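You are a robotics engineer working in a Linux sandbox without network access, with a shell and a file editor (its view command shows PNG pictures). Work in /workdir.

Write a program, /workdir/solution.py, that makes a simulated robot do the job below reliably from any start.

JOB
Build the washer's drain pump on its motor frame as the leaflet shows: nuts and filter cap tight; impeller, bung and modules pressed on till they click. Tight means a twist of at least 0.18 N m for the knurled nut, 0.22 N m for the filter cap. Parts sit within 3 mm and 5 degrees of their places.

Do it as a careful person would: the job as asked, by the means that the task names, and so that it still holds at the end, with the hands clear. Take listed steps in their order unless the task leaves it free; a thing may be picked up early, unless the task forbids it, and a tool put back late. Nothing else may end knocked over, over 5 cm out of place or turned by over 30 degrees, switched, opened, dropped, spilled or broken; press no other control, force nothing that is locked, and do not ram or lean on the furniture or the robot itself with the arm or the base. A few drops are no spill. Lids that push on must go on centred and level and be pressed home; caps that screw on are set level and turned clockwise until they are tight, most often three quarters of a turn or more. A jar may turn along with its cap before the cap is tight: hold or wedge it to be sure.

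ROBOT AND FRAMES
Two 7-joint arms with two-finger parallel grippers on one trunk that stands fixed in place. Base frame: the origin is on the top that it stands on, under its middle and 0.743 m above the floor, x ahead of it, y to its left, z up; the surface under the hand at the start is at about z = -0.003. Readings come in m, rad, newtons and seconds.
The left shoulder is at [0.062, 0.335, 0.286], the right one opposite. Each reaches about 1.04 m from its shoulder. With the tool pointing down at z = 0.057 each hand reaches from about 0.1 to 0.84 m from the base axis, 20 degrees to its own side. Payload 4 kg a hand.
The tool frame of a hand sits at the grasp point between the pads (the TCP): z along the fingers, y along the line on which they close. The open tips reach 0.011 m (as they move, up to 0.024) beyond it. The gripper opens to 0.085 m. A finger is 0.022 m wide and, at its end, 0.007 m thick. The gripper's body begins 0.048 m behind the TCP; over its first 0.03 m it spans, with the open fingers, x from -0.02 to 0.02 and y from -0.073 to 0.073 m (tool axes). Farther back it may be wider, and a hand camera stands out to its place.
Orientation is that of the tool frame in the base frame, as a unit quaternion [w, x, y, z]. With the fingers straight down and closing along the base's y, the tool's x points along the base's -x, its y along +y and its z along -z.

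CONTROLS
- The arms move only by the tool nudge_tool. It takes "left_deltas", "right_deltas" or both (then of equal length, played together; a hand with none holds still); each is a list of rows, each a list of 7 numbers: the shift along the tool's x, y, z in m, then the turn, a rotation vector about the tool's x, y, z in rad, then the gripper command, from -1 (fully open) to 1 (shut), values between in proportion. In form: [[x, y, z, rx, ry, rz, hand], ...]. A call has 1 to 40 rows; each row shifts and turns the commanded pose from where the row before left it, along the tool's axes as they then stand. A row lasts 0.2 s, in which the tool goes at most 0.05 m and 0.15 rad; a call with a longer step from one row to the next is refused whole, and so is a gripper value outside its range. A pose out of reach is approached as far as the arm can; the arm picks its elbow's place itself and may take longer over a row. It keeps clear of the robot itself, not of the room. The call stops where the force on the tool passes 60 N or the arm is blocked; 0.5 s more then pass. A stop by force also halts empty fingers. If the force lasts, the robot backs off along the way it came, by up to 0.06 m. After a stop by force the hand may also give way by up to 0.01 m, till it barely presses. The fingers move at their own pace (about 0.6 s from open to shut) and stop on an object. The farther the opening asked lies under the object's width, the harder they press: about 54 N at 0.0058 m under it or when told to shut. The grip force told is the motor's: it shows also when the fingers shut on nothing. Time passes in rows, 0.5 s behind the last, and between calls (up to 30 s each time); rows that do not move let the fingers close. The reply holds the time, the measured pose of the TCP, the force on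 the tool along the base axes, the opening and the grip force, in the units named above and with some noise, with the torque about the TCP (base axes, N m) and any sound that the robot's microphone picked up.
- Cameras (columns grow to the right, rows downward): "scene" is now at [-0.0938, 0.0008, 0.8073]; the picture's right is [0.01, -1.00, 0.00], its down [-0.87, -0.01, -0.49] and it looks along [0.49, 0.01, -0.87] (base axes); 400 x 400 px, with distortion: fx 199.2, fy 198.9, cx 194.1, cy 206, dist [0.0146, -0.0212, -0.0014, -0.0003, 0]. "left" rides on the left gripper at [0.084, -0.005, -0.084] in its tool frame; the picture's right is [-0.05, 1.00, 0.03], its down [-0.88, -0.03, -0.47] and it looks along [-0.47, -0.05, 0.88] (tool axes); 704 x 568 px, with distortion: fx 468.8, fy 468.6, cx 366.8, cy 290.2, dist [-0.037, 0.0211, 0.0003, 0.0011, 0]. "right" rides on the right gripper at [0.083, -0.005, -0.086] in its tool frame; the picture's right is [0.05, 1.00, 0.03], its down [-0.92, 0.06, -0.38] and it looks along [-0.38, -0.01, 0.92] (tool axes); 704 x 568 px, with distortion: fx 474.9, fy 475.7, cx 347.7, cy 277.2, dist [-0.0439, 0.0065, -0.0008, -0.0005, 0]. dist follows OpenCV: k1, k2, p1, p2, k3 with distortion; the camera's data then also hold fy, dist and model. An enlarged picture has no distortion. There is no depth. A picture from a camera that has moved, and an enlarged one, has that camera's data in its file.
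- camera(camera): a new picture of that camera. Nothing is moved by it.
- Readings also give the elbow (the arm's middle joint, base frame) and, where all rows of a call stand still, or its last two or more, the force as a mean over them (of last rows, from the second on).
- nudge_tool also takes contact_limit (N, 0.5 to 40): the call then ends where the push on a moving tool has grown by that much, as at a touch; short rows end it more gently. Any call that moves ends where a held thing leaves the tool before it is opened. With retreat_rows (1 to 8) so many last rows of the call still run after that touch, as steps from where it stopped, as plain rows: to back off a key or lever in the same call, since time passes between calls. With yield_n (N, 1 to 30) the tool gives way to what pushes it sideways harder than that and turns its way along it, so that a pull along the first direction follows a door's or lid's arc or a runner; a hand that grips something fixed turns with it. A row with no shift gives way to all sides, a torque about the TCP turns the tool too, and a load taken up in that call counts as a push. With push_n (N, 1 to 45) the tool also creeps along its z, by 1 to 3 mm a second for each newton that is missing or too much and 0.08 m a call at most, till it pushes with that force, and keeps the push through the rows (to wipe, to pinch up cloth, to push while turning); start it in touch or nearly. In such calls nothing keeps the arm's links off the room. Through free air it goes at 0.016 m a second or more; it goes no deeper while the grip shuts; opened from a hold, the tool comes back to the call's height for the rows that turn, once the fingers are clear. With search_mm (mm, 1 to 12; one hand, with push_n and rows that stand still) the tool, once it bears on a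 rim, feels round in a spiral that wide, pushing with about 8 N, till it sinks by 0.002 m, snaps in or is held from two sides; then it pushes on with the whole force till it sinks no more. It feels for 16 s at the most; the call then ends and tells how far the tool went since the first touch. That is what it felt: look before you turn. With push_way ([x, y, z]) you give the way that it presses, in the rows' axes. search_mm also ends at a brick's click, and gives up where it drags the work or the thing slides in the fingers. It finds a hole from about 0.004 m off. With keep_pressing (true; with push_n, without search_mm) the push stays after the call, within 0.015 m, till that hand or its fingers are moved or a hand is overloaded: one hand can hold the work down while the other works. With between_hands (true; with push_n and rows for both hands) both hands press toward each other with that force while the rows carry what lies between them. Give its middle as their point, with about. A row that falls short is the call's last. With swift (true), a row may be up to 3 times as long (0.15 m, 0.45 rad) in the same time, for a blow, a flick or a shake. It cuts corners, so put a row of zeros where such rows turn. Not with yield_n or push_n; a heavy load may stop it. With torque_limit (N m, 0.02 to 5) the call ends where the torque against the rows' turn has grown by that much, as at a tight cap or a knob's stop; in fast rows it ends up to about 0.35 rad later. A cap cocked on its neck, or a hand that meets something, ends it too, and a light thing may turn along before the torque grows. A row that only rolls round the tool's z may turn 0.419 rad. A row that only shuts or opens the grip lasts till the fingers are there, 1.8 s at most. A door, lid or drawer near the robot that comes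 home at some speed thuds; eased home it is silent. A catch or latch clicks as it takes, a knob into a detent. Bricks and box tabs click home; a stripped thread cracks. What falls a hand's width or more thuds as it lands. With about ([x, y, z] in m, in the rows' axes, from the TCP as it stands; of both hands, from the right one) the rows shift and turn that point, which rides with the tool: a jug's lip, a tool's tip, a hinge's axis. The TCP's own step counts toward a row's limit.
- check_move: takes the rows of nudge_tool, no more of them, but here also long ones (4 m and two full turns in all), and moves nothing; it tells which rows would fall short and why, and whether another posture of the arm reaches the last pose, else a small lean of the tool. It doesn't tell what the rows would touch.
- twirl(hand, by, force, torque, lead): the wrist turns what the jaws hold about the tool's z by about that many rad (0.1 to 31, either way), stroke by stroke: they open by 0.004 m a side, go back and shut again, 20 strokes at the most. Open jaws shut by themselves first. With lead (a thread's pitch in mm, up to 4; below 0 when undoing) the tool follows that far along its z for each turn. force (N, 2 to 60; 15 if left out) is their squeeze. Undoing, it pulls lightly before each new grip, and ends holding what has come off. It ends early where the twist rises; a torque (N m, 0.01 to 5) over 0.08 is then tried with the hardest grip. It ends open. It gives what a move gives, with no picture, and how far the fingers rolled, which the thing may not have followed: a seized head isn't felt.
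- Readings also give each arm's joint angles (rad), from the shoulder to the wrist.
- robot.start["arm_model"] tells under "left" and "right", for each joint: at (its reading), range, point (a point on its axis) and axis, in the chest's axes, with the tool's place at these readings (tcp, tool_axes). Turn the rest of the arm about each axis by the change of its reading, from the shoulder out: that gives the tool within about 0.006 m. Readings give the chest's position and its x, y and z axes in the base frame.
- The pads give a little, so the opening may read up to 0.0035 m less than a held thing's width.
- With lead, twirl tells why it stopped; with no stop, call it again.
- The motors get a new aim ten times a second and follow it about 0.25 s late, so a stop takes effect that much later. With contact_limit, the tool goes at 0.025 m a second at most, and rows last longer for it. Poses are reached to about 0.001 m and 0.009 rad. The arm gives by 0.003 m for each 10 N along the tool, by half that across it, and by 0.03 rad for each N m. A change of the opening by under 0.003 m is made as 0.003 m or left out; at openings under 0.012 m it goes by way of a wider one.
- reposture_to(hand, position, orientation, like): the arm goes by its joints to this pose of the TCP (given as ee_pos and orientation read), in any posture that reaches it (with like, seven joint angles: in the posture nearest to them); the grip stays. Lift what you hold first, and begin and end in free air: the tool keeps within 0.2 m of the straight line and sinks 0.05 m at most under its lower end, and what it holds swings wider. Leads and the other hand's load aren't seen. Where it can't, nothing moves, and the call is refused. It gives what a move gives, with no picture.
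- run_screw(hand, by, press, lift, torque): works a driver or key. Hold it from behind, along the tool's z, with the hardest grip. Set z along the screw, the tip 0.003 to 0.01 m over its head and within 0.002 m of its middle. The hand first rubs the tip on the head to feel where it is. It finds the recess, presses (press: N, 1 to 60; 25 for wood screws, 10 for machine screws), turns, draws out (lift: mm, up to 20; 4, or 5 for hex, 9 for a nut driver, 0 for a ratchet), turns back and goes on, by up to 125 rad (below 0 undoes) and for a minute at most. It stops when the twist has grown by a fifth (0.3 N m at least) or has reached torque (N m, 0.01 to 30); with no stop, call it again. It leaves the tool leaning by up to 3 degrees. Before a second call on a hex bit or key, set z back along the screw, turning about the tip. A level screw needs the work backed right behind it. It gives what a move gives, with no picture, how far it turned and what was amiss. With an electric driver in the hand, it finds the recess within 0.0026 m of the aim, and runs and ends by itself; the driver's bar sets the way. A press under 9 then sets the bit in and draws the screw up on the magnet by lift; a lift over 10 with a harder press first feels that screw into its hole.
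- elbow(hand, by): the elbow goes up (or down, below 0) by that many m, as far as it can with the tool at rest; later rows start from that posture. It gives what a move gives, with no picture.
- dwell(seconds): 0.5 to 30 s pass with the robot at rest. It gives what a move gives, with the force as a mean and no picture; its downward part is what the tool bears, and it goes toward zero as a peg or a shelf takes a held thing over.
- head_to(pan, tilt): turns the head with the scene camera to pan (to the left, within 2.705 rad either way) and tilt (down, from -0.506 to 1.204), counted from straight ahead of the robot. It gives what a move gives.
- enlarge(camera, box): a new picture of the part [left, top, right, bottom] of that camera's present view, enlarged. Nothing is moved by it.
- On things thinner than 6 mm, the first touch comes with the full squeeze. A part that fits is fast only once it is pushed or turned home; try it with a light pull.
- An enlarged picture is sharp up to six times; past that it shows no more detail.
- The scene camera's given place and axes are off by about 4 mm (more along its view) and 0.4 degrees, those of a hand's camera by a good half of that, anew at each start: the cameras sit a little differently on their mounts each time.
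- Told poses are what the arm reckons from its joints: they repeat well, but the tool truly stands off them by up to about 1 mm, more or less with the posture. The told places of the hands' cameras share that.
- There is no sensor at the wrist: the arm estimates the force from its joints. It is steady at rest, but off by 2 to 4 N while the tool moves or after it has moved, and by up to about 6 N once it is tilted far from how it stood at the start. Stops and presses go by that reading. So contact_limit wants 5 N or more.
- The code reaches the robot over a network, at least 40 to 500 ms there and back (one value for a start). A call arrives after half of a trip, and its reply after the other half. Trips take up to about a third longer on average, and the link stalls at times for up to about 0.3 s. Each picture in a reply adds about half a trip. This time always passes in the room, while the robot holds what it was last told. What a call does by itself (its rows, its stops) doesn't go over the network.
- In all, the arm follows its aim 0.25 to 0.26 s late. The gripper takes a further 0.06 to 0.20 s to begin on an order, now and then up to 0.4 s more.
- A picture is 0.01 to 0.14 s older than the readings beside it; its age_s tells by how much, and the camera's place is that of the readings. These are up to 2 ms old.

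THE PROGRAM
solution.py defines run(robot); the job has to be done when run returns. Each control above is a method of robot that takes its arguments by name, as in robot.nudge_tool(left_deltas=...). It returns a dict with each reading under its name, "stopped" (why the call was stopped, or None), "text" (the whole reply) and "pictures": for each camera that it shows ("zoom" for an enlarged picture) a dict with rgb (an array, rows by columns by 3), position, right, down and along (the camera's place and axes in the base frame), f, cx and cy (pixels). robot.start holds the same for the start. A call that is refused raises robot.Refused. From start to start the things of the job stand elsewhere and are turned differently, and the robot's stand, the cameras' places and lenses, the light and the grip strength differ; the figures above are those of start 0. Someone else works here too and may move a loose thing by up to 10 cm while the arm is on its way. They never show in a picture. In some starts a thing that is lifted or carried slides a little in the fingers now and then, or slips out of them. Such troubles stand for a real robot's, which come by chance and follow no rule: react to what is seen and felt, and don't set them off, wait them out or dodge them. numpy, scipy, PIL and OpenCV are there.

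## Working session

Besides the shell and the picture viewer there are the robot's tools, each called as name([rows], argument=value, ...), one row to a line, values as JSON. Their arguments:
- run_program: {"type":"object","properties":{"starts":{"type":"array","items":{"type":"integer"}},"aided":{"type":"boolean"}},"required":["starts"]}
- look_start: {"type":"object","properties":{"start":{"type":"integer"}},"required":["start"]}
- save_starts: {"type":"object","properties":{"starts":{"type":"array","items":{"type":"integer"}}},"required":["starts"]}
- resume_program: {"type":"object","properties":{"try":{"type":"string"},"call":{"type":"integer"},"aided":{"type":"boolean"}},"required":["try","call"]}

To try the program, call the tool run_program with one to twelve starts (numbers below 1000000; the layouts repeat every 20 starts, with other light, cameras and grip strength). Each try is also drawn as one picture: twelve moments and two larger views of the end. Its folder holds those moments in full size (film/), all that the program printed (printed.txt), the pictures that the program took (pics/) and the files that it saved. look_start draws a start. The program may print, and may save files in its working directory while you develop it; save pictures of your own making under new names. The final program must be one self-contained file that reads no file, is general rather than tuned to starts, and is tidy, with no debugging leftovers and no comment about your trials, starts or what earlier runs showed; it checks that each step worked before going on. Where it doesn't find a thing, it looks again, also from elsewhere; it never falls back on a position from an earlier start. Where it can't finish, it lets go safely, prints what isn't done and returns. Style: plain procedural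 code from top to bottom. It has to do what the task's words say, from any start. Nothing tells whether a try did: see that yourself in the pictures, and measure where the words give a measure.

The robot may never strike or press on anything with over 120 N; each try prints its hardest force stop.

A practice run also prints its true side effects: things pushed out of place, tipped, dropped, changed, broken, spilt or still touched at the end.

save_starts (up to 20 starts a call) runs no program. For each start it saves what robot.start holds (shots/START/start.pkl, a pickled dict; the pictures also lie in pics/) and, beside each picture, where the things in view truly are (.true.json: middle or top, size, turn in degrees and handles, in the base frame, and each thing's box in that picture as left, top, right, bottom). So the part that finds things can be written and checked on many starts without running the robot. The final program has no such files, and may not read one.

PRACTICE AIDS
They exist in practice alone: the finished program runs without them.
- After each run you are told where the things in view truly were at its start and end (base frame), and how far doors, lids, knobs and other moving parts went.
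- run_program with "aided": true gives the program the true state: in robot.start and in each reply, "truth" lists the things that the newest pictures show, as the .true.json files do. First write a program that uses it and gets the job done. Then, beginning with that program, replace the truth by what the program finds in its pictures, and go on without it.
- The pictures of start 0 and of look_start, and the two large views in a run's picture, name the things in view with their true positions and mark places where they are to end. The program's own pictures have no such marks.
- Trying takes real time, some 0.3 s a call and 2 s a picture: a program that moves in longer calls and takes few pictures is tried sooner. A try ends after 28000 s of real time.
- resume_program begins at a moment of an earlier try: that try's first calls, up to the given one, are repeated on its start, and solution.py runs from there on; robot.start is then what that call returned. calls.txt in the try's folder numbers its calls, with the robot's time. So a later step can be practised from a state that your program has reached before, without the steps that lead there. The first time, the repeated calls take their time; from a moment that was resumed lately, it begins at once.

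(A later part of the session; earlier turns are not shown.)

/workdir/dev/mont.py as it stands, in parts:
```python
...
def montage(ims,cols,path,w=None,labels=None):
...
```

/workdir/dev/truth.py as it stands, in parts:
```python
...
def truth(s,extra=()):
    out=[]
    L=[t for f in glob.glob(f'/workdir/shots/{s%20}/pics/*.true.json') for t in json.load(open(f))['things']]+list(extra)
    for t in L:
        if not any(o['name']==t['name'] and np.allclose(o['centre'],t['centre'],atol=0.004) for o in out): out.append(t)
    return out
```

```bash
cd /workdir && cat src/30_fit.py src/40_motion.py src/50_look.py
```

```text
# ---------------------------------------------------------------- fitting shapes to pictures
# A view holds an undistorted picture, its lens (f, centre) and the camera's pose (eye).

def tones(rgb):
    """Log brightness and two log colour ratios; shade changes only the first of them."""
    red, green, blue = np.moveaxis(np.log(np.asarray(rgb, np.float32) + 20), -1, 0)
    return np.stack([(red + green + blue) / 3, red - green, (red + green) / 2 - blue], -1)


def project(view, points):
    local = apply(inverse(view["eye"]), points)
    return view["centre"] + view["f"] * local[..., :2] / np.maximum(local[..., 2:], 0.01)


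def on_level(view, pixels, height):
    """Where the rays through these pixels meet a level plane."""
    flat = (np.asarray(pixels, float) - view["centre"]) / view["f"]
    rays = flat @ view["eye"][:3, :2].T + view["eye"][:3, 2]
    return view["eye"][:3, 3] + rays * (height - view["eye"][2, 3]) / np.minimum(rays[..., 2:], -0.05)


def in_picture(view, pixels, margin=2):
    return ((pixels >= margin) & (pixels < np.array(view["rgb"].shape[1::-1]) - 1 - margin)).all(-1)


def sample(image, pixels):
    return cv2.remap(image, np.asarray(pixels, np.float32), None, cv2.INTER_LINEAR,
                     borderMode=cv2.BORDER_REPLICATE)


def edges_of(view, shape, covers, spacing):
    """Visible points along a shape's edges, their normals in the picture, and which lie on outlines."""
    eye = view["eye"][:3, 3]
    points, normals, owner = [], [], []
    for index, body in enumerate(shape):
        hull = cv2.convexHull(project(view, body["points"]).astype(np.float32), returnPoints=False)
        runs = [(body["points"][hull[:, 0]], index)]
        runs += [(rim, -1) for rim, side in body["rims"] if side @ unit(eye - rim.mean(0)) > 0.2]
        for run_points, whose in runs:
            closed = np.vstack([run_points, run_points[:1]])
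            steps = np.diff(project(view, closed), axis=0)
            way = np.r_[0, np.cumsum(length(steps))]
            count = int(np.clip(way[-1] * length(closed[0] - eye) / view["f"] / spacing, 8, 400))
            stops = np.interp((np.arange(count) + 0.5) / count * way[-1], way, np.arange(len(way)))
            first = np.minimum(stops.astype(int), len(steps) - 1)
            points.append(closed[first] + (stops - first)[:, None] * (closed[first + 1] - closed[first]))
            normals.append(unit(steps[first][:, ::-1] * [1, -1]))
            owner.append(np.full(count, whose))
    points, normals, owner = np.vstack(points), np.vstack(normals), np.concatenate(owner)
    seen = in_picture(view, project(view, points))
    seen[seen] = ~hidden(points[seen], eye, shape + covers + view["fingers"], owner[seen])
    return points[seen], normals[seen], owner[seen] >= 0


def nearest_edges(view, pixels, normals, reach):
    """Offsets along the normals to the likeliest edges in the picture, and their strengths (0 to 1)."""
    stride = max(1.0, reach / 6)
    offsets = np.arange(-int(2 * reach / stride) - 3, int(2 * reach / stride) + 4) * stride
    line = pixels[:, None] + offsets[:, None] * normals[:, None]
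    sideways = (normals[:, ::-1] * [1, -1])[:, None] * stride
    profile = np.mean([sample(view["tones"], line + k * sideways) for k in (-2.4, -1.2, 0, 1.2, 2.4)], 0)
    slope = length((profile[:, 2:] - profile[:, :-2]) * [1, 1.3, 1.3])
    before, middle, after = slope[:, :-2], slope[:, 1:-1], slope[:, 2:]
    strength = middle ** 2 / (middle ** 2 + 0.05 ** 2)
    merit = strength * middle ** 0.3 * np.exp(-0.5 * (offsets[2:-2] / reach) ** 2)
    merit *= (middle >= before) & (middle > after)
    best = np.arange(len(pixels)), merit.argmax(1)
    shift = 0.5 * (after - before)[best] / np.maximum((2 * middle - before - after)[best], 1e-6)
    return offsets[2:-2][best[1]] + stride * np.clip(shift, -0.5, 0.5), strength[best] * (merit[best] > 0)


def fit(views, shape, start, play, covers=(), reach=2 * MM, axes=np.eye(3)):
    """Refine a shape's pose on the edges in the views. play gives how far it may be off: shifts
    along and turns about the given axes. Returns the pose and the share of its outline that was met."""
    result = start.copy()
    middle = (corners(shape).min(0) + corners(shape).max(0)) / 2
    spacing = max(0.6 * MM, length(corners(shape) - middle).max() / 55)
    play = np.maximum(play, 1e-7)
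    both = np.kron(np.eye(2), axes)
    reaches = [r for r in reach * 0.7 ** np.arange(12) if r > 0.2 * MM] + [0.18 * MM] * 2
    support = 0.0
    for reach in reaches:
        centre = apply(result, middle)
        rows = []
        for view in views:
            points, normals, outline = edges_of(view, placed(shape, result), list(covers), spacing)
            if len(points) < 8:
                continue
            local = apply(inverse(view["eye"]), points)
            pixel = local[:, 2] / view["f"]
            width = max(reach / pixel.mean(), 1.0)
            offset, strength = nearest_edges(view, project(view, points), normals, width)
            way = np.c_[normals, -(normals * local[:, :2]).sum(1) / local[:, 2]] @ view["eye"][:3, :3].T
            rows.append(np.c_[np.c_[way, np.cross(points - centre, way)] @ both, offset * pixel,
                              width * pixel, strength, outline])
        if not rows:
            return start, 0.0
        rows = np.vstack(rows)
        slopes, (offset, width, strength, outline) = rows[:, :6], rows[:, 6:].T
        drift = np.r_[centre - apply(start, middle), turn_vector(result @ inverse(start))] @ both
        step = np.zeros(6)
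        for tolerance in (1.5, 0.8, 0.5, 0.5):
            agree = strength / (1 + ((offset - slopes @ step) / (tolerance * width)) ** 2) ** 2
            weights = agree * (0.5 + 0.5 * outline) * spacing / (3 * MM) / (0.05 * MM + 0.25 * width) ** 2
            step = np.linalg.solve(slopes.T @ (weights[:, None] * slopes) + np.diag(play ** -2.0),
                                   slopes.T @ (weights * offset) - drift / play ** 2)
        met = np.abs(offset - slopes @ step) < np.maximum(width, 0.3 * MM)
        support = (strength * met * outline).sum() / max(outline.sum(), 8)
        step = both @ step
        result = pose(centre + step[:3], turn(step[3:])) @ pose(-centre) @ result
    return result, support


# ---------------------------------------------------------------- moving the arms

OPEN = 0.085
DOWN = pose(axes=np.diag([-1.0, 1.0, -1.0]))
state = {}
arms = {}


class Trouble(Exception):
    """A step did not go as intended."""


def call(control, **arguments):
    try:
        reply = getattr(state["robot"], control)(**arguments)
    except state["robot"].Refused as refusal:
        raise Trouble(f"{control} was refused: {refusal}") from None
    if "time_s" in reply:
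        state["reply"] = reply
    return reply


def reading(hand, name):
    return np.array(state["reply"][f"{hand}_{name}"], float)


def tool(hand):
    return pose(reading(hand, "ee_pos"), Rotation.from_quat(np.roll(reading(hand, "orientation"), -1)).as_matrix())


def downward(place, yaw=0.0, lean=0.0):
    """A tool pose that points down, its camera looking towards yaw; lean tips the camera's side up."""
    return pose(place, turn(yaw * Z)) @ DOWN @ spin(lean * Y)


def other(hand):
    return HANDS[hand == "left"]


def forward(hand, joints):
    """The tool's pose at these joint angles, and a point on and the direction of each joint's axis."""
    model = arms[hand]["model"]
    chain, points, axes = state["chest"], [], []
    for point, axis, angle in zip(model["point"], model["axis"], joints - model["at"]):
        points.append(apply(chain, point))
        axes.append(chain[:3, :3] @ axis)
        rotation = turn(axis * angle)
        chain = chain @ pose(point - rotation @ point, rotation)
    return chain @ pose(model["tcp"], model["tool_axes"].T), np.array(points), np.array(axes)


def posture(hand, target, margin=0.05):
    """Joint angles, elbow up, that reach the target clear of the joints' ends; None if there are none."""
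    model = arms[hand]["model"]
    wrist = apply(inverse(state["chest"]) @ target, -0.31 * Z) - model["point"][1]
    if not 0.24 < length(wrist) < 0.725:
        return None
    heading = np.arctan2(wrist[1], wrist[0]) * model["axis"][0, 2]
    joints = np.array([heading, 0.5, 0, 1.6, 0, 1.04, 0])
    joints[6] = yaw_of(inverse(forward(hand, joints)[0]) @ target) * np.sign(model["axis"][6] @ model["tool_axes"][2])
    for _ in range(25):
        now, points, axes = forward(hand, joints)
        miss = np.r_[target[:3, 3] - now[:3, 3], 0.3 * cv2.Rodrigues(target[:3, :3] @ now[:3, :3].T)[0][:, 0]]
        if length(miss) < 0.2 * MM:
            joints = wrap(joints)
            slack = np.minimum(joints - model["range"][:, 0], model["range"][:, 1] - joints)
            return joints if (slack > margin * np.array([2, 2, 2, 0.4, 2, 2, 3])).all() else None
        slopes = np.vstack([np.cross(axes, now[:3, 3] - points).T, 0.3 * axes.T]) * [1, 1, 0, 1, 1, 1, 1]
        step = slopes.T @ np.linalg.solve(slopes @ slopes.T + 1e-5 * np.eye(6), miss)
        joints = joints + step * min(1, 0.5 / np.abs(step).max())
    return None


def line(start, end, stride=0.045, swing=0.14):
    """Poses from just after start to end, in even steps."""
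    rotation = turn_vector(inverse(start) @ end)
    count = int(max(length(end[:3, 3] - start[:3, 3]) / stride, length(rotation) / swing)) + 1
    return [pose(start[:3, 3] + share * (end[:3, 3] - start[:3, 3]), start[:3, :3] @ turn(share * rotation))
            for share in np.arange(1, count + 1) / count]


def follow(hand, poses, opening=None, **options):
    """Send the tool through these poses, one row each. Returns the reply."""
    arm = arms[hand]
    if opening is not None:
        arm["opening"] = float(np.clip(opening, 0, OPEN))
    for first in range(0, len(poses), 40):
        rows = []
        for target in poses[first:first + 40]:
            step = inverse(arm["aim"]) @ target
            rows.append([*map(float, step[:3, 3]), *map(float, turn_vector(step)), 1 - 2 * arm["opening"] / OPEN])
            arm["aim"] = target
        reply = call("nudge_tool", **{f"{hand}_deltas": rows}, **options)
        if reply["stopped"]:
            arm["aim"] = tool(hand)
            break
    return reply


def move(hand, target, opening=None, stride=0.045, **options):
    return follow(hand, line(arms[hand]["aim"], target, stride), opening, **options)


def grip(hand, opening):
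    follow(hand, [arms[hand]["aim"]], opening)
    return float(reading(hand, "grip_width"))


def swing_path(hand, start, target):
    """Poses from start to target round the shoulder, turning the wrist the way its joint allows."""
    goal = posture(hand, target, 0)
    if goal is None:
        raise Trouble(f"the {hand} arm does not reach")
    now = reading(hand, "joint angles")
    shoulder = apply(state["chest"], arms[hand]["model"]["point"][0]) * [1, 1, 0]
    ends = np.array([start[:3, 3], target[:3, 3]]) - shoulder
    radii, headings = length(ends[:, :2]), np.arctan2(ends[:, 1], ends[:, 0])
    sweep = length([radii.max() * (headings[1] - headings[0]), radii[1] - radii[0], ends[1, 2] - ends[0, 2]])
    shares = np.linspace(0, 1, 13)
    turning = sum(gap(forward(hand, now + a * (goal - now))[0], forward(hand, now + b * (goal - now))[0])[1]
                  for a, b in zip(shares, shares[1:]))
    count = int(max(sweep / 0.044, turning / 0.13)) + 1
    path = [start]
    for share in np.arange(1, count) / count:
        radius, heading, height = (np.interp(share, [0, 1], v) for v in (radii, headings, ends[:, 2]))
        place = shoulder + [radius * np.cos(heading), radius * np.sin(heading), height]
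        path += line(path[-1], pose(place, forward(hand, now + share * (goal - now))[0][:3, :3]), 0.049, 0.148)
    return path[1:] + line(path[-1], target, 0.02, 0.08)


# ---------------------------------------------------------------- looking

def camera_pose(picture):
    axes = np.array([picture["right"], picture["down"], picture["along"]]).T
    return pose(picture["position"], Rotation.from_matrix(axes).as_matrix())


def lens(camera):
    """What a camera would see now, without taking a picture."""
    picture = state["cameras"][camera]
    eye = tool(camera) @ arms[camera]["mount"] @ arms[camera]["trim"] if camera in HANDS else camera_pose(picture)
    return dict(rgb=picture["rgb"], f=picture["f"], centre=np.array([picture["cx"], picture["cy"]]), eye=eye)


def look(camera, points=None, margin=0.0):
    """Take a view: the whole field, or enlarged to hold these points and a margin round them."""
    whole = lens(camera)
    size = np.array(whole["rgb"].shape[1::-1], float)
    middle, share = size / 2, 1.0
    if points is not None:
        pixels = np.clip(project(whole, points), 0, size)
        border = margin * whole["f"] / length(points - whole["eye"][:3, 3]).min()
        share = np.clip(((np.ptp(pixels, axis=0) + 2 * border) / size).max(), 1 / 6, 1)
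        middle = np.clip((pixels.min(0) + pixels.max(0)) / 2, share * size / 2, size - share * size / 2)
    box = np.clip(np.r_[middle - share * size / 2, middle + share * size / 2], 0, np.r_[size, size])
    picture = call("enlarge", camera=camera, box=box.tolist())["pictures"]["zoom"]
    view = dict(rgb=picture["rgb"], tones=cv2.GaussianBlur(tones(picture["rgb"]), (0, 0), 0.8), f=picture["f"],
                centre=np.array([picture["cx"], picture["cy"]]), eye=camera_pose(picture), fingers=[])
    if camera in HANDS:
        view["tool"] = view["eye"] @ inverse(arms[camera]["mount"])
        view["eye"] = view["eye"] @ arms[camera]["trim"]
        view["fingers"] = placed(finger_shape(float(reading(camera, "grip_width"))), view["tool"])
    return view


def wake(robot):
    """Take over the readings that the robot starts with."""
    start = robot.start
    state.update(robot=robot, reply=start, cameras=dict(start["pictures"]),
                 chest=pose(start["chest position"], Rotation.from_matrix(np.transpose(start["chest axes"])).as_matrix()))
    for camera in HANDS + ("scene",):
        if camera not in state["cameras"]:
            state["cameras"][camera] = call("camera", camera=camera)["pictures"][camera]
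    for hand in HANDS:
        model = {name: np.array(value, float) for name, value in start["arm_model"][hand].items()}
        model.update(axis=unit(model["axis"]), tool_axes=Rotation.from_matrix(model["tool_axes"]).as_matrix())
        arms[hand] = dict(model=model, aim=tool(hand), opening=OPEN, trim=np.eye(4),
                          mount=inverse(tool(hand)) @ camera_pose(state["cameras"][hand]))
```

```bash
cd /workdir && cat dev/dims.py dev/truth.py dev/e5.py dev/mont.py
```

```text
import sys,pickle,json,os,re
sys.path.insert(0,'dev')
from mont import montage
exec(open('src/10_geom.py').read()); exec(open('src/30_fit.py').read())
np.set_printoptions(precision=3,suppress=True,linewidth=200)
def mkview(p,x=np.zeros(6)):
    R=np.array([p['right'],p['down'],p['along']]).T; R=Rotation.from_matrix(R).as_matrix()
    return dict(rgb=p['rgb'],tones=cv2.GaussianBlur(tones(p['rgb']),(0,0),0.8),f=p['f'],centre=np.array([p['cx'],p['cy']]),eye=pose(p['position'],R)@pose(x[:3],turn(x[3:])),told=pose(p['position'],R),fingers=[])
def overlay(v,shape,covers=[],sp=1e-3,gamma=0.7,k=1):
    im=(((v['rgb']/255.)**gamma)*255).astype(np.uint8)
    im=cv2.resize(im,None,fx=k,fy=k,interpolation=cv2.INTER_CUBIC)
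    pts,n,o=edges_of(v,shape,list(covers),sp)
    for p,oo in zip(project(v,pts),o):
        p=(p+0.5)*k-0.5
        cv2.circle(im,(int(p[0]*16),int(p[1]*16)),12,(0,255,0) if oo else (255,0,255),-1,cv2.LINE_AA,4)
    return im
SPEC=dict(
frame=("block(bx,by,0,bz,1.0,at=(0,bo))+block(cx,cy,bz,cz,0.5)+pair(disc(wr,bz,wz,at=(wx,wy1))+disc(wr,bz,wz,at=(wx,wy2))+block(p,p,cz-2,pz,1.2,at=(px,0))+disc(spr,cz,spz,at=(64,0))+disc(sr,spz-1,sz,0.8,at=(64,0))+block(kx,ky,bz,kz,1.0,at=(ox,oy))+block(lx,ly,kz-1,lz,0.7,at=(ox,oy)))+disc(pr,cz-1,piz,0.8)",
  dict(bx=200,by=112,bz=10,bo=-9,cx=150,cy=56,cz=23,wr=3.5,wz=10.8,wx=92,wy1=39,wy2=-57,p=12,pz=53,px=28.5,spr=6.5,spz=54,sr=3,sz=98,kx=26,ky=20,kz=19,ox=38.6,oy=-53,lx=9,ly=3.5,lz=28,pr=2.8,piz=40),[0.4845,-0.0436],-89.0),
plate=("block(a,b,0,t,hole=(0,0))+disc(cr,t-1,ch,0.4,ci,0.4)+pair(disc(br,t-1,bh,0.4,bi,0.7,at=(bx,0)))+disc(h,t-.2,t+0.1)",dict(a=152.6,b=55.6,t=7,cr=18,ch=20,ci=15.6,br=9.5,bh=15,bi=3.4,bx=64,h=4.4),[0.25475,0.3093],-103.37),
housing=("disc(r,0,h,0.7,ri,rb)+block(ex,ey,0,ez)+pair(disc(hr,ez-.2,ez+0.1,at=(hx,0)))+block(bx,30,bz0,bz,1.0,at=(0,by))+disc(nr,bz-1,nz,0.8,at=(0,ny))+placed(disc(orr,22,ol,0.5,oi,0.5)+disc(cr,c0,c1),pose((0,0,oz),turn(-X*np.pi/2)))",dict(r=23.5,h=60,ri=18.5,rb=0.8,ex=151,ey=21,ez=5,hr=3.5,hx=64,bx=16,bz0=2,bz=19,by=-36.5,nr=3.5,nz=28.5,ny=-43.5,orr=10,ol=51,oi=7,cr=11,c0=44,c1=47,oz=30),[0.3415,-0.0294],-139.0),
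rotor=("disc(r,0,h,b)+disc(r1,h-1,h1,0.6)+disc(r2,h1-1,h2,0.9)",dict(r=11,h=26,b=0.8,r1=4,h1=51,r2=3,h2=61.5),[0.548,0.143],0),
gasket=("disc(r,0,h,b,ri,bi)",dict(r=26.5,h=7,b=0.4,ri=18.6,bi=0.8),[0.351,0.165],0),
buffer=("disc(r,0,h,b,ri,bi)",dict(r=8.8,h=8.7,b=0.4,ri=3.4,bi=0.8),[0.442,0.163],0),
seal=("disc(r,0,h,b,ri,bi)",dict(r=10.6,h=10.8,b=0.4,ri=4.3,bi=0.8),[0.437,-0.479],0),
nut=("disc(r,h0,h,b,ri,bi)",dict(r=12.3,h0=4,h=14.5,b=0.4,ri=3.2,bi=0.8),[0.204,0.179],0),
bung=("disc(r,0,h,b)",dict(r=7.7,h=17.5,b=1.0),[0.376,0.076],0),
filter=("disc(r,0,h,b)",dict(r=18,h=43.3,b=1.0),[0.35,-0.299],0),
coil=("block(a,a,0,t,0.3,(i,i))+block(c,c,t,h-t,0.3,(i,i))+block(a,a,h-t,h,0.3,(i,i))",dict(a=26.2,c=25,t=1.5,h=27,i=14.5),[0.515,-0.181],139),
impeller=("disc(r,0,h,b)+block(l,t,z0,z1,0.5)+block(t,l,z0,z1,0.5)",dict(r=7.2,h=13.5,b=1,l=30,t=2.8,z0=0.5,z1=12),[0.353,-0.165],74),
cap=("disc(r,0,h,b)+block(l,t,h,z1,2.0)",dict(r=28.2,h=27,b=1,l=43,t=12,z1=40),[0.433,-0.202],-67),
red=("block(a,c,0,b,rr)",dict(a=21.3,b=14.5,c=25,rr=1.5),[0.434,-0.27],-12),
blue=("block(a,c,0,b,rr)",dict(a=21.3,b=14.5,c=25,rr=1.5),[0.352,-0.216],132),
)
def build(name,P,s): return placed(eval(SPEC[name][0],globals(),dict(P)),np.eye(4),s*MM)
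def allpts(shape): return np.vstack([np.vstack([b['points']]+[r for r,_ in b['rims']]) for b in shape])
def edge_idx(view,shape,spacing):
    eye=view['eye'][:3,3]; A=allpts(shape); o=0; I=[];N=[];O=[]
    for index,b in enumerate(shape):
        hull=cv2.convexHull(project(view,b['points']).astype(np.float32),returnPoints=False)[:,0]+o; o+=len(b['points'])
        runs=[(hull,index)]
        for rim,side in b['rims']:
            if side@unit(eye-rim.mean(0))>0.2: runs.append((np.arange(len(rim))+o,-1))
            o+=len(rim)
        for idx,w in runs:
            idx=np.r_[idx,idx[0]]; steps=np.diff(project(view,A[idx]),axis=0); way=np.r_[0,np.cumsum(length(steps))]
            count=int(np.clip(way[-1]*length(A[idx[0]]-eye)/view['f']/spacing,12,400))
            st=np.interp((np.arange(count)+.5)/count*way[-1],way,np.arange(len(way))); f=np.minimum(st.astype(int),len(steps)-1)
            I.append(np.c_[idx[f],idx[f+1],st-f]); N.append(unit(steps[f][:,::-1]*[1,-1])); O.append(np.full(count,w))
    I=np.vstack(I);N=np.vstack(N);O=np.concatenate(O); P=at(A,I)
    seen=in_picture(view,project(view,P))&~hidden(P,eye,shape+view['fingers'],O)
    return I[seen],N[seen],O[seen]>=0
def at(A,I): return A[I[:,0].astype(int)]*(1-I[:,2:])+A[I[:,1].astype(int)]*I[:,2:]
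def dimfit(name,views,T,P,s,vt=0.3e-3,vr=1e-4,zs=0.3e-3,reaches=(2,1.5,1,1,0.7,0.7,0.5,0.5,0.35,0.35,0.25,0.25,0.18,0.18,0.15,.15)):
    P=dict(P); K=list(P); P0=dict(P); nv=len(views); Ts=[T.copy() for v in views]; D=np.zeros((nv,6)); G=np.zeros(4)
    for reach in reaches:
        sh=build(name,P,s); A=allpts(sh); dA=[(allpts(build(name,dict(P,**{k:P[k]+1e-3}),s))-A)/1e-3 for k in K]
        n=len(K)+4+6*nv; Js=[];rs=[];ws=[];wd=[]
        for j,v in enumerate(views):
            Tj=pose(G[:3]+D[j,:3]+T[:3,3],turn(D[j,3:]+G[3]*Z)@T[:3,:3]); Ts[j]=Tj
            I,N,O=edge_idx(v,placed(sh,Tj),max(0.4e-3,length(A).max()/120)); pts=apply(Tj,at(A,I))
            local=apply(inverse(v['eye']),pts); pixel=local[:,2]/v['f']; width=max(reach*MM/pixel.mean(),1)
            off,st=nearest_edges(v,project(v,pts),N,width)
            way=np.c_[N,-(N*local[:,:2]).sum(1)/local[:,2]]@v['eye'][:3,:3].T
            J=np.zeros((len(pts),n))
            for i in range(len(K)): J[:,i]=(way*(at(dA[i],I)@Tj[:3,:3].T)).sum(1)
            cr=np.cross(pts-Tj[:3,3],way); o=len(K); J[:,o:o+3]=way; J[:,o+3]=cr[:,2]; o+=4+6*j; J[:,o:o+3]=way; J[:,o+3:o+6]=cr
            Js.append(J); rs.append(off*pixel); ws.append(st*(0.5+0.5*O)); wd.append(width*pixel)
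        J=np.vstack(Js); r=np.concatenate(rs); w0=np.concatenate(ws); wd=np.concatenate(wd)
        sig=np.r_[[0.1 if (P0[k]<1.1 and P0[k]>0 and reach>0.3) else 1.0 for k in K],0.01,0.01,zs,0.1,([vt]*3+[vr]*3)*nv]; cur=np.r_[[P[k]-P0[k] for k in K],G,D.ravel()]
        x=np.zeros(n)
        for tol in (1.5,.8,.5,.5):
            w=w0/(1+((r-J@x)/(tol*wd))**2)**2*0.2/(0.03e-3+0.25*wd)**2
            H=J.T@(w[:,None]*J)+np.diag(sig**-2.); x=np.linalg.solve(H,J.T@(w*r)-cur/sig**2)
        for i,k in enumerate(K): P[k]+=x[i]
        G+=x[len(K):len(K)+4]; D+=x[len(K)+4:].reshape(-1,6)
    sd=np.sqrt(np.diag(np.linalg.inv(H)))
    print(name,' '.join(f'{k}={P[k]:.2f}'+('?' if sd[i]>0.2 else '') for i,k in enumerate(K)),'G',G*1000,'D',abs(D[:,:3]).max()*1000)
    return P,Ts
if __name__=='__main__':
    S=pickle.load(open('runs/005_start0/shots.pkl','rb'))
    xl=np.array([-1.78,-0.76,2.31,0.14,0.65,3.09])*1e-3
    ims=[]
    for name in sys.argv[1:]:
        views=[mkview(p,xl if p['hand']=='left' else np.zeros(6)) for p in S if p['tag']==name]
        T=pose([*SPEC[name][2],-0.0027],turn(Z*np.radians(SPEC[name][3])))
        P,Ts=dimfit(name,views,T,SPEC[name][1],1.022)
        ims+=[overlay(v,placed(build(name,P,1.022),t),sp=2e-3)[::-1,::-1] for v,t in zip(views,Ts)][1::2]
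    montage(ims,2,'tmp/a.png')
import json,os,numpy as np,glob
KIND={'magnet rotor':'rotor','copper coil':'coil','bearing plate':'plate','shaft seal':'seal','housing gasket':'gasket','pump housing':'housing','rubber buffer':'buffer','lint filter':'filter','impeller':'impeller','knurled nut':'nut','filter cap':'cap','drain bung':'bung','cut-out module':'cut-out','capacitor module':'capacitor'}
def truth(s,extra=()):
    out=[]
    L=[t for f in glob.glob(f'/workdir/shots/{s%20}/pics/*.true.json') for t in json.load(open(f))['things']]+list(extra)
    for t in L:
        if not any(o['name']==t['name'] and np.allclose(o['centre'],t['centre'],atol=0.004) for o in out): out.append(t)
    return out
import pickle,time
LOG=[];TRUTH=[]
_call=call
def call(c,**k):
    r=_call(c,**k); TRUTH.extend(r.get('truth') or []); return r
def shot(tag,cam,pts=None,m=0):
    v=look(cam,pts,m); v.pop('tones'); v['tag']=tag; v['cam']=cam; LOG.append(v); return v
def go(h,T,w=None):
    r=follow(h,swing_path(h,arms[h]['aim'],T),w)
    if r['stopped'] or gap(tool(h),T)[0]>0.003: print(h,T[:3,3],r['stopped'],gap(tool(h),T))
def run(robot):
    wake(robot)
    for h,sg in (('right',-1),('left',1)):
        go(h,downward([0.28,sg*0.53,0.33],sg*1.57))
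    shot('scene','scene',np.array([[0.3,-0.4,0],[0.3,0.4,0],[0.8,0,0.3]]))
    for h,sg in (('right',-1),('left',1)):
        for x,y in ((0.28,0.53),(0.28,0.28),(0.28,0.03),(0.55,0.03),(0.55,0.28),(0.55,0.53)):
            go(h,downward([x,sg*y,0.33],sg*1.57)); shot('survey',h)
        if h=='right': go(h,downward([0.28,sg*0.53,0.33],sg*1.57))
    pickle.dump((LOG,TRUTH),open('shots.pkl','wb'))
import cv2,numpy as np,pickle,sys
def montage(ims,cols,path,w=None,labels=None):
    out=[]
    for i,im in enumerate(ims):
        im=np.ascontiguousarray(im)
        if w: im=cv2.resize(im,(w,int(w*im.shape[0]/im.shape[1])),interpolation=cv2.INTER_AREA)
        else: im=im.copy()
        if labels: cv2.putText(im,str(labels[i]),(5,18),0,0.55,(255,255,0),1,cv2.LINE_AA)
        out.append(im)
    H=max(i.shape[0] for i in out); W=max(i.shape[1] for i in out)
    rows=(len(out)+cols-1)//cols
    M=np.zeros((rows*H,cols*W,3),np.uint8)
    for i,im in enumerate(out):
        M[i//cols*H:i//cols*H+im.shape[0],i%cols*W:i%cols*W+im.shape[1]]=im
    cv2.imwrite(path,M[:,:,::-1])
```

```bash
cd /workdir && python -c "
import sys,pickle,numpy as np
sys.path.insert(0,'dev')
from mont import montage
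L,T=pickle.load(open('runs/008_start3/shots.pkl','rb'))
montage([v['rgb'] for v in L if v['tag']=='survey'],4,'tmp/a.png',w=480,labels=[str(np.round(v['eye'][:3,3],2)) for v in L if v['tag']=='survey'])
"
```

```text
(no output)
```

View /workdir/tmp/a.png

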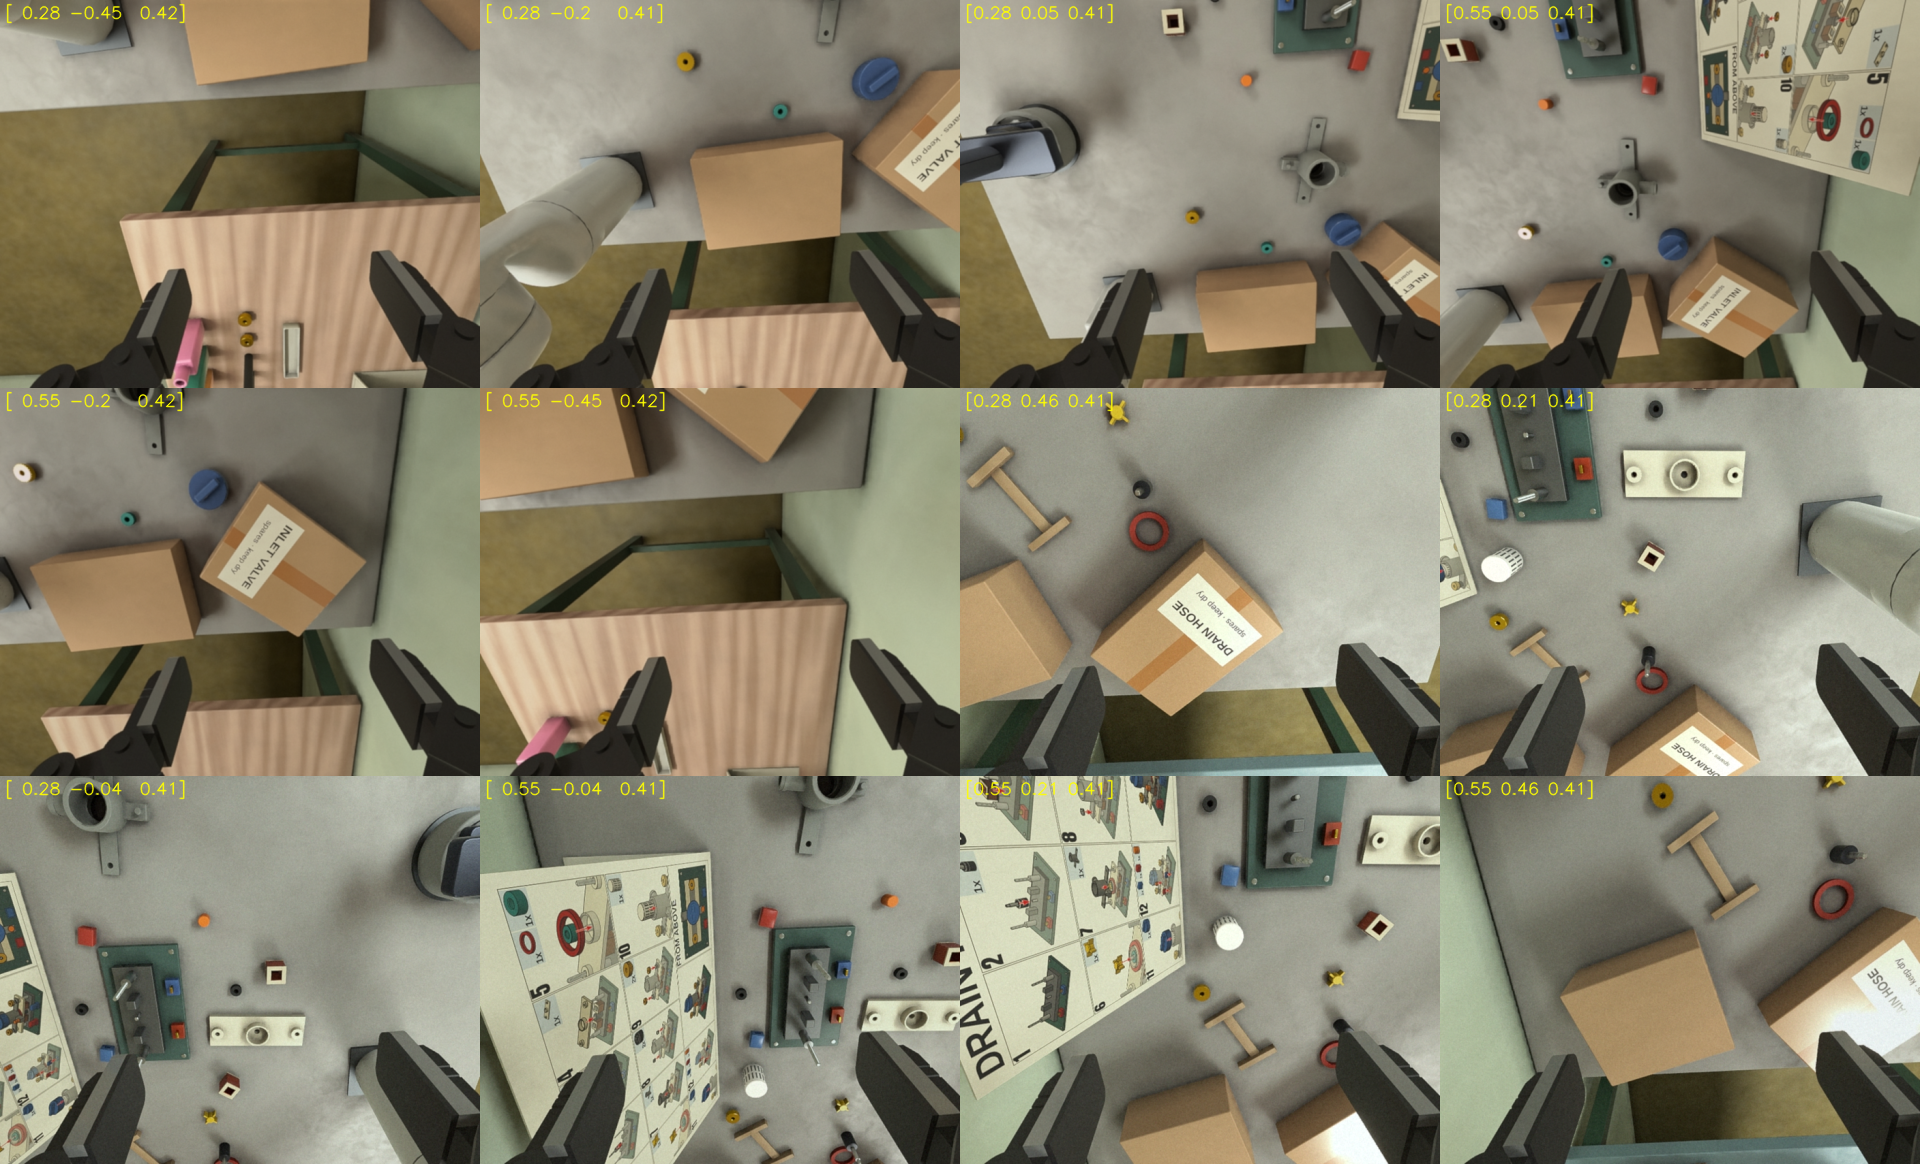

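View /workdir/start0/pics/000_scene.png

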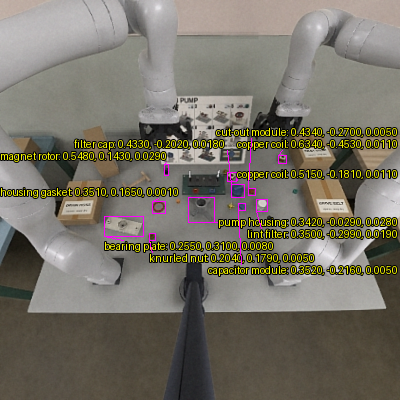

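```bash
cd /workdir && cat dev/hand.py dev/cal.py && python -c "
import sys,pickle,numpy as np
sys.path.insert(0,'dev')
from mont import montage
from truth import *
for t in truth(3)[:4]: print(t)
S=pickle.load(open('runs/005_start0/shots.pkl','rb'))
tags=[]
for p in S:
    if p['tag'] not in tags: tags.append(p['tag'])
print(tags,len(S))
ims=[[p for p in S if p['tag']==t][-1]['rgb'][::-1,::-1] for t in tags]
montage([(255*(i/255.)**0.75).astype(np.uint8) for i in ims],5,'tmp/a.png',w=390,labels=tags)
"
```

```text
import sys; sys.argv=sys.argv[:1]
__name__='x'
exec(open('dev/dims.py').read()); exec(open('src/25_hand.py').read())
L=pickle.load(open('runs/007_start0/shots.pkl','rb')); TR=pickle.load(open('tmp/trim0.pkl','rb'))
own=[v for v in L if v['tag']=='own']; mount=inverse(own[0]['tool'])@own[0]['eye']@TR['left']
ims=[]
g=[v for v in L if v['tag']=='gripper']; gz=[v for v in L if v['tag']=='gripperz']
for v,i in ((gz[0],0),(gz[2],2),(g[3],3),(own[1],1)):
    v['eye']=v['eye']@TR[v['cam']]
    ims.append(overlay(v,placed(finger_shape(v['other']['left'][1])+(wrist_shape(mount) if v['cam']=='right' else []),own[i]['tool']),sp=2e-3))
montage(ims,2,'tmp/a.png',560)
S=pickle.load(open('runs/005_start0/shots.pkl','rb'))
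ims=[]
for name in 'rotor gasket buffer seal nut bung filter coil impeller cap red blue'.split():
    views=[mkview(p) for p in S if p['tag']==name]
    for v,p in zip(views,[p for p in S if p['tag']==name]): v['eye']=v['eye']@TR[p['hand']]
    T=pose([*SPEC[name][2],-0.0029],turn(Z*np.radians(SPEC[name][3])))
    P,Ts=dimfit(name,views,T,SPEC[name][1],1.022,reaches=(1.5,1,0.7,0.5,0.5,0.35,0.35,0.25,0.25,0.18,0.18,0.15,.12,.12))
    ims+=[overlay(v,placed(build(name,P,1.022),t),sp=1e-3)[::-1,::-1][:,70:-70] for v,t in zip(views,Ts)][1:2]
montage(ims,4,'tmp/b.png',450)
import sys; sys.argv=sys.argv[:1]
__name__='x'
exec(open('dev/dims.py').read())
L=pickle.load(open('runs/007_start0/shots.pkl','rb'))
for v in L: v['tones']=cv2.GaussianBlur(tones(v['rgb']),(0,0),0.8)
def parse(s): return {k:float(v.strip('?')) for k,v in (x.split('=') for x in s.split())}
P=parse("bx=202.94 by=113.86 bz=9.80 bo=-8.90 cx=151.01 cy=56.13 cz=23.15 wr=3.60 wz=11.17 wx=92.07 wy1=38.72 wy2=-56.34 p=12.99 pz=53.05 px=29.08 spr=6.74 spz=54.71 sr=2.89 sz=99.04 kx=25.20 ky=19.41 kz=19.83 ox=38.74 oy=-53.46 lx=9.10 ly=3.49 lz=29.13 pr=2.78 piz=40.59")
F=pose([0.4845,-0.0436,-0.003],turn(Z*np.radians(-89)))
TR={}; s=1.022
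for it in range(2):
  sh=build('frame',P,s); ss=[]
  for h in HANDS:
    V=[v for v in L if v['tag']=='frame' and v['cam']==h]
    obs=[]
    for v in V:
        v.setdefault('told',v['eye']); v['eye']=v['told']@TR.get(h,np.eye(4))
        T,sup=fit([v],sh,F,[0.01]*3+[0.01,0.01,0.05],reach=4*MM); obs.append(inverse(v['eye'])@T)
    K=apply(np.eye(4),np.array([[0,0,0.02]]))
    def res(x):
        tr=pose(x[:3],turn(x[3:6])); FF=F@pose(x[6:9],turn(x[9:12])); out=[]
        for v,o in zip(V,obs):
            E=inverse(FF)@v['told']@tr@pose(o[:3,3]*(1+x[12]),o[:3,:3]); out.append(np.r_[E[:3,3]/1e-4,turn_vector(E)/1e-3])
        return np.r_[np.concatenate(out),x[12]*1e5]
    r=least_squares(res,np.zeros(13)); x=r.x
    print(h,'trim',x[:6]*1000,'F',x[6:12]*1000,'s',s*(1+x[12])); ss.append(s*(1+x[12]))
    if it: print(r.fun[:-1].reshape(-1,6).T*np.array([.1,.1,.1,1,1,1])[:,None])
    TR[h]=pose(x[:3],turn(x[3:6]))
    for v in V: v['eye']=v['told']@TR[h]
    if it:
        for v in L:
            if v['cam']==h and v['tag'] in('framewide','framezoom'):
                v['eye']=v['eye']@TR[h]; T2,sup=fit([v],sh,V[-1]['eye']@obs[-1],[0.01,0.01,0,0,0,0],axes=v['eye'][:3,:3]); print(v['tag'],v['f'],V[-1]['f'],((inverse(v['eye'])@T2)[:3,3]-obs[-1][:3,3])*1000,sup)
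  s=np.mean(ss)
  P,Ts=dimfit('frame',[v for v in L if v['tag']=='frame'],F,P,s,reaches=(1,0.7,.5,.35,.25,.25,.18,.15))
pickle.dump(TR,open('tmp/trim0.pkl','wb'))
montage([(((v['rgb']/255.)**0.55)*255).astype(np.uint8) for v in L if v['tag'] in('gripper','gripperz','own')][:15],3,'tmp/a.png',470)
{'name': 'magnet rotor', 'centre': [0.343, 0.491, 0.025], 'size': [0.021, 0.021, 0.059], 'yaw': 40.0, 'tilt': 0, 'foot_top_z': [-0.004, 0.055], 'box': [128, 176, 135, 186]}
{'name': 'copper coil', 'centre': [0.234, 0.131, 0.009], 'size': [0.025, 0.025, 0.026], 'yaw': 176.0, 'tilt': 0, 'foot_top_z': [-0.004, 0.022], 'box': [195, 215, 203, 225]}
{'name': 'copper coil', 'centre': [0.318, 0.33, 0.009], 'size': [0.025, 0.025, 0.026], 'yaw': 52.0, 'tilt': 0, 'foot_top_z': [-0.004, 0.022], 'box': [158, 189, 166, 198]}
{'name': 'bearing plate', 'centre': [0.266, 0.232, 0.005], 'size': [0.147, 0.054, 0.019], 'yaw': 174.0, 'tilt': 0, 'foot_top_z': [-0.004, 0.015], 'box': [166, 194, 191, 226]}
['frame', 'rotor', 'plate', 'gasket', 'housing', 'buffer', 'nut', 'bung', 'coil', 'seal', 'filter', 'impeller', 'cap', 'red', 'blue'] 60
```

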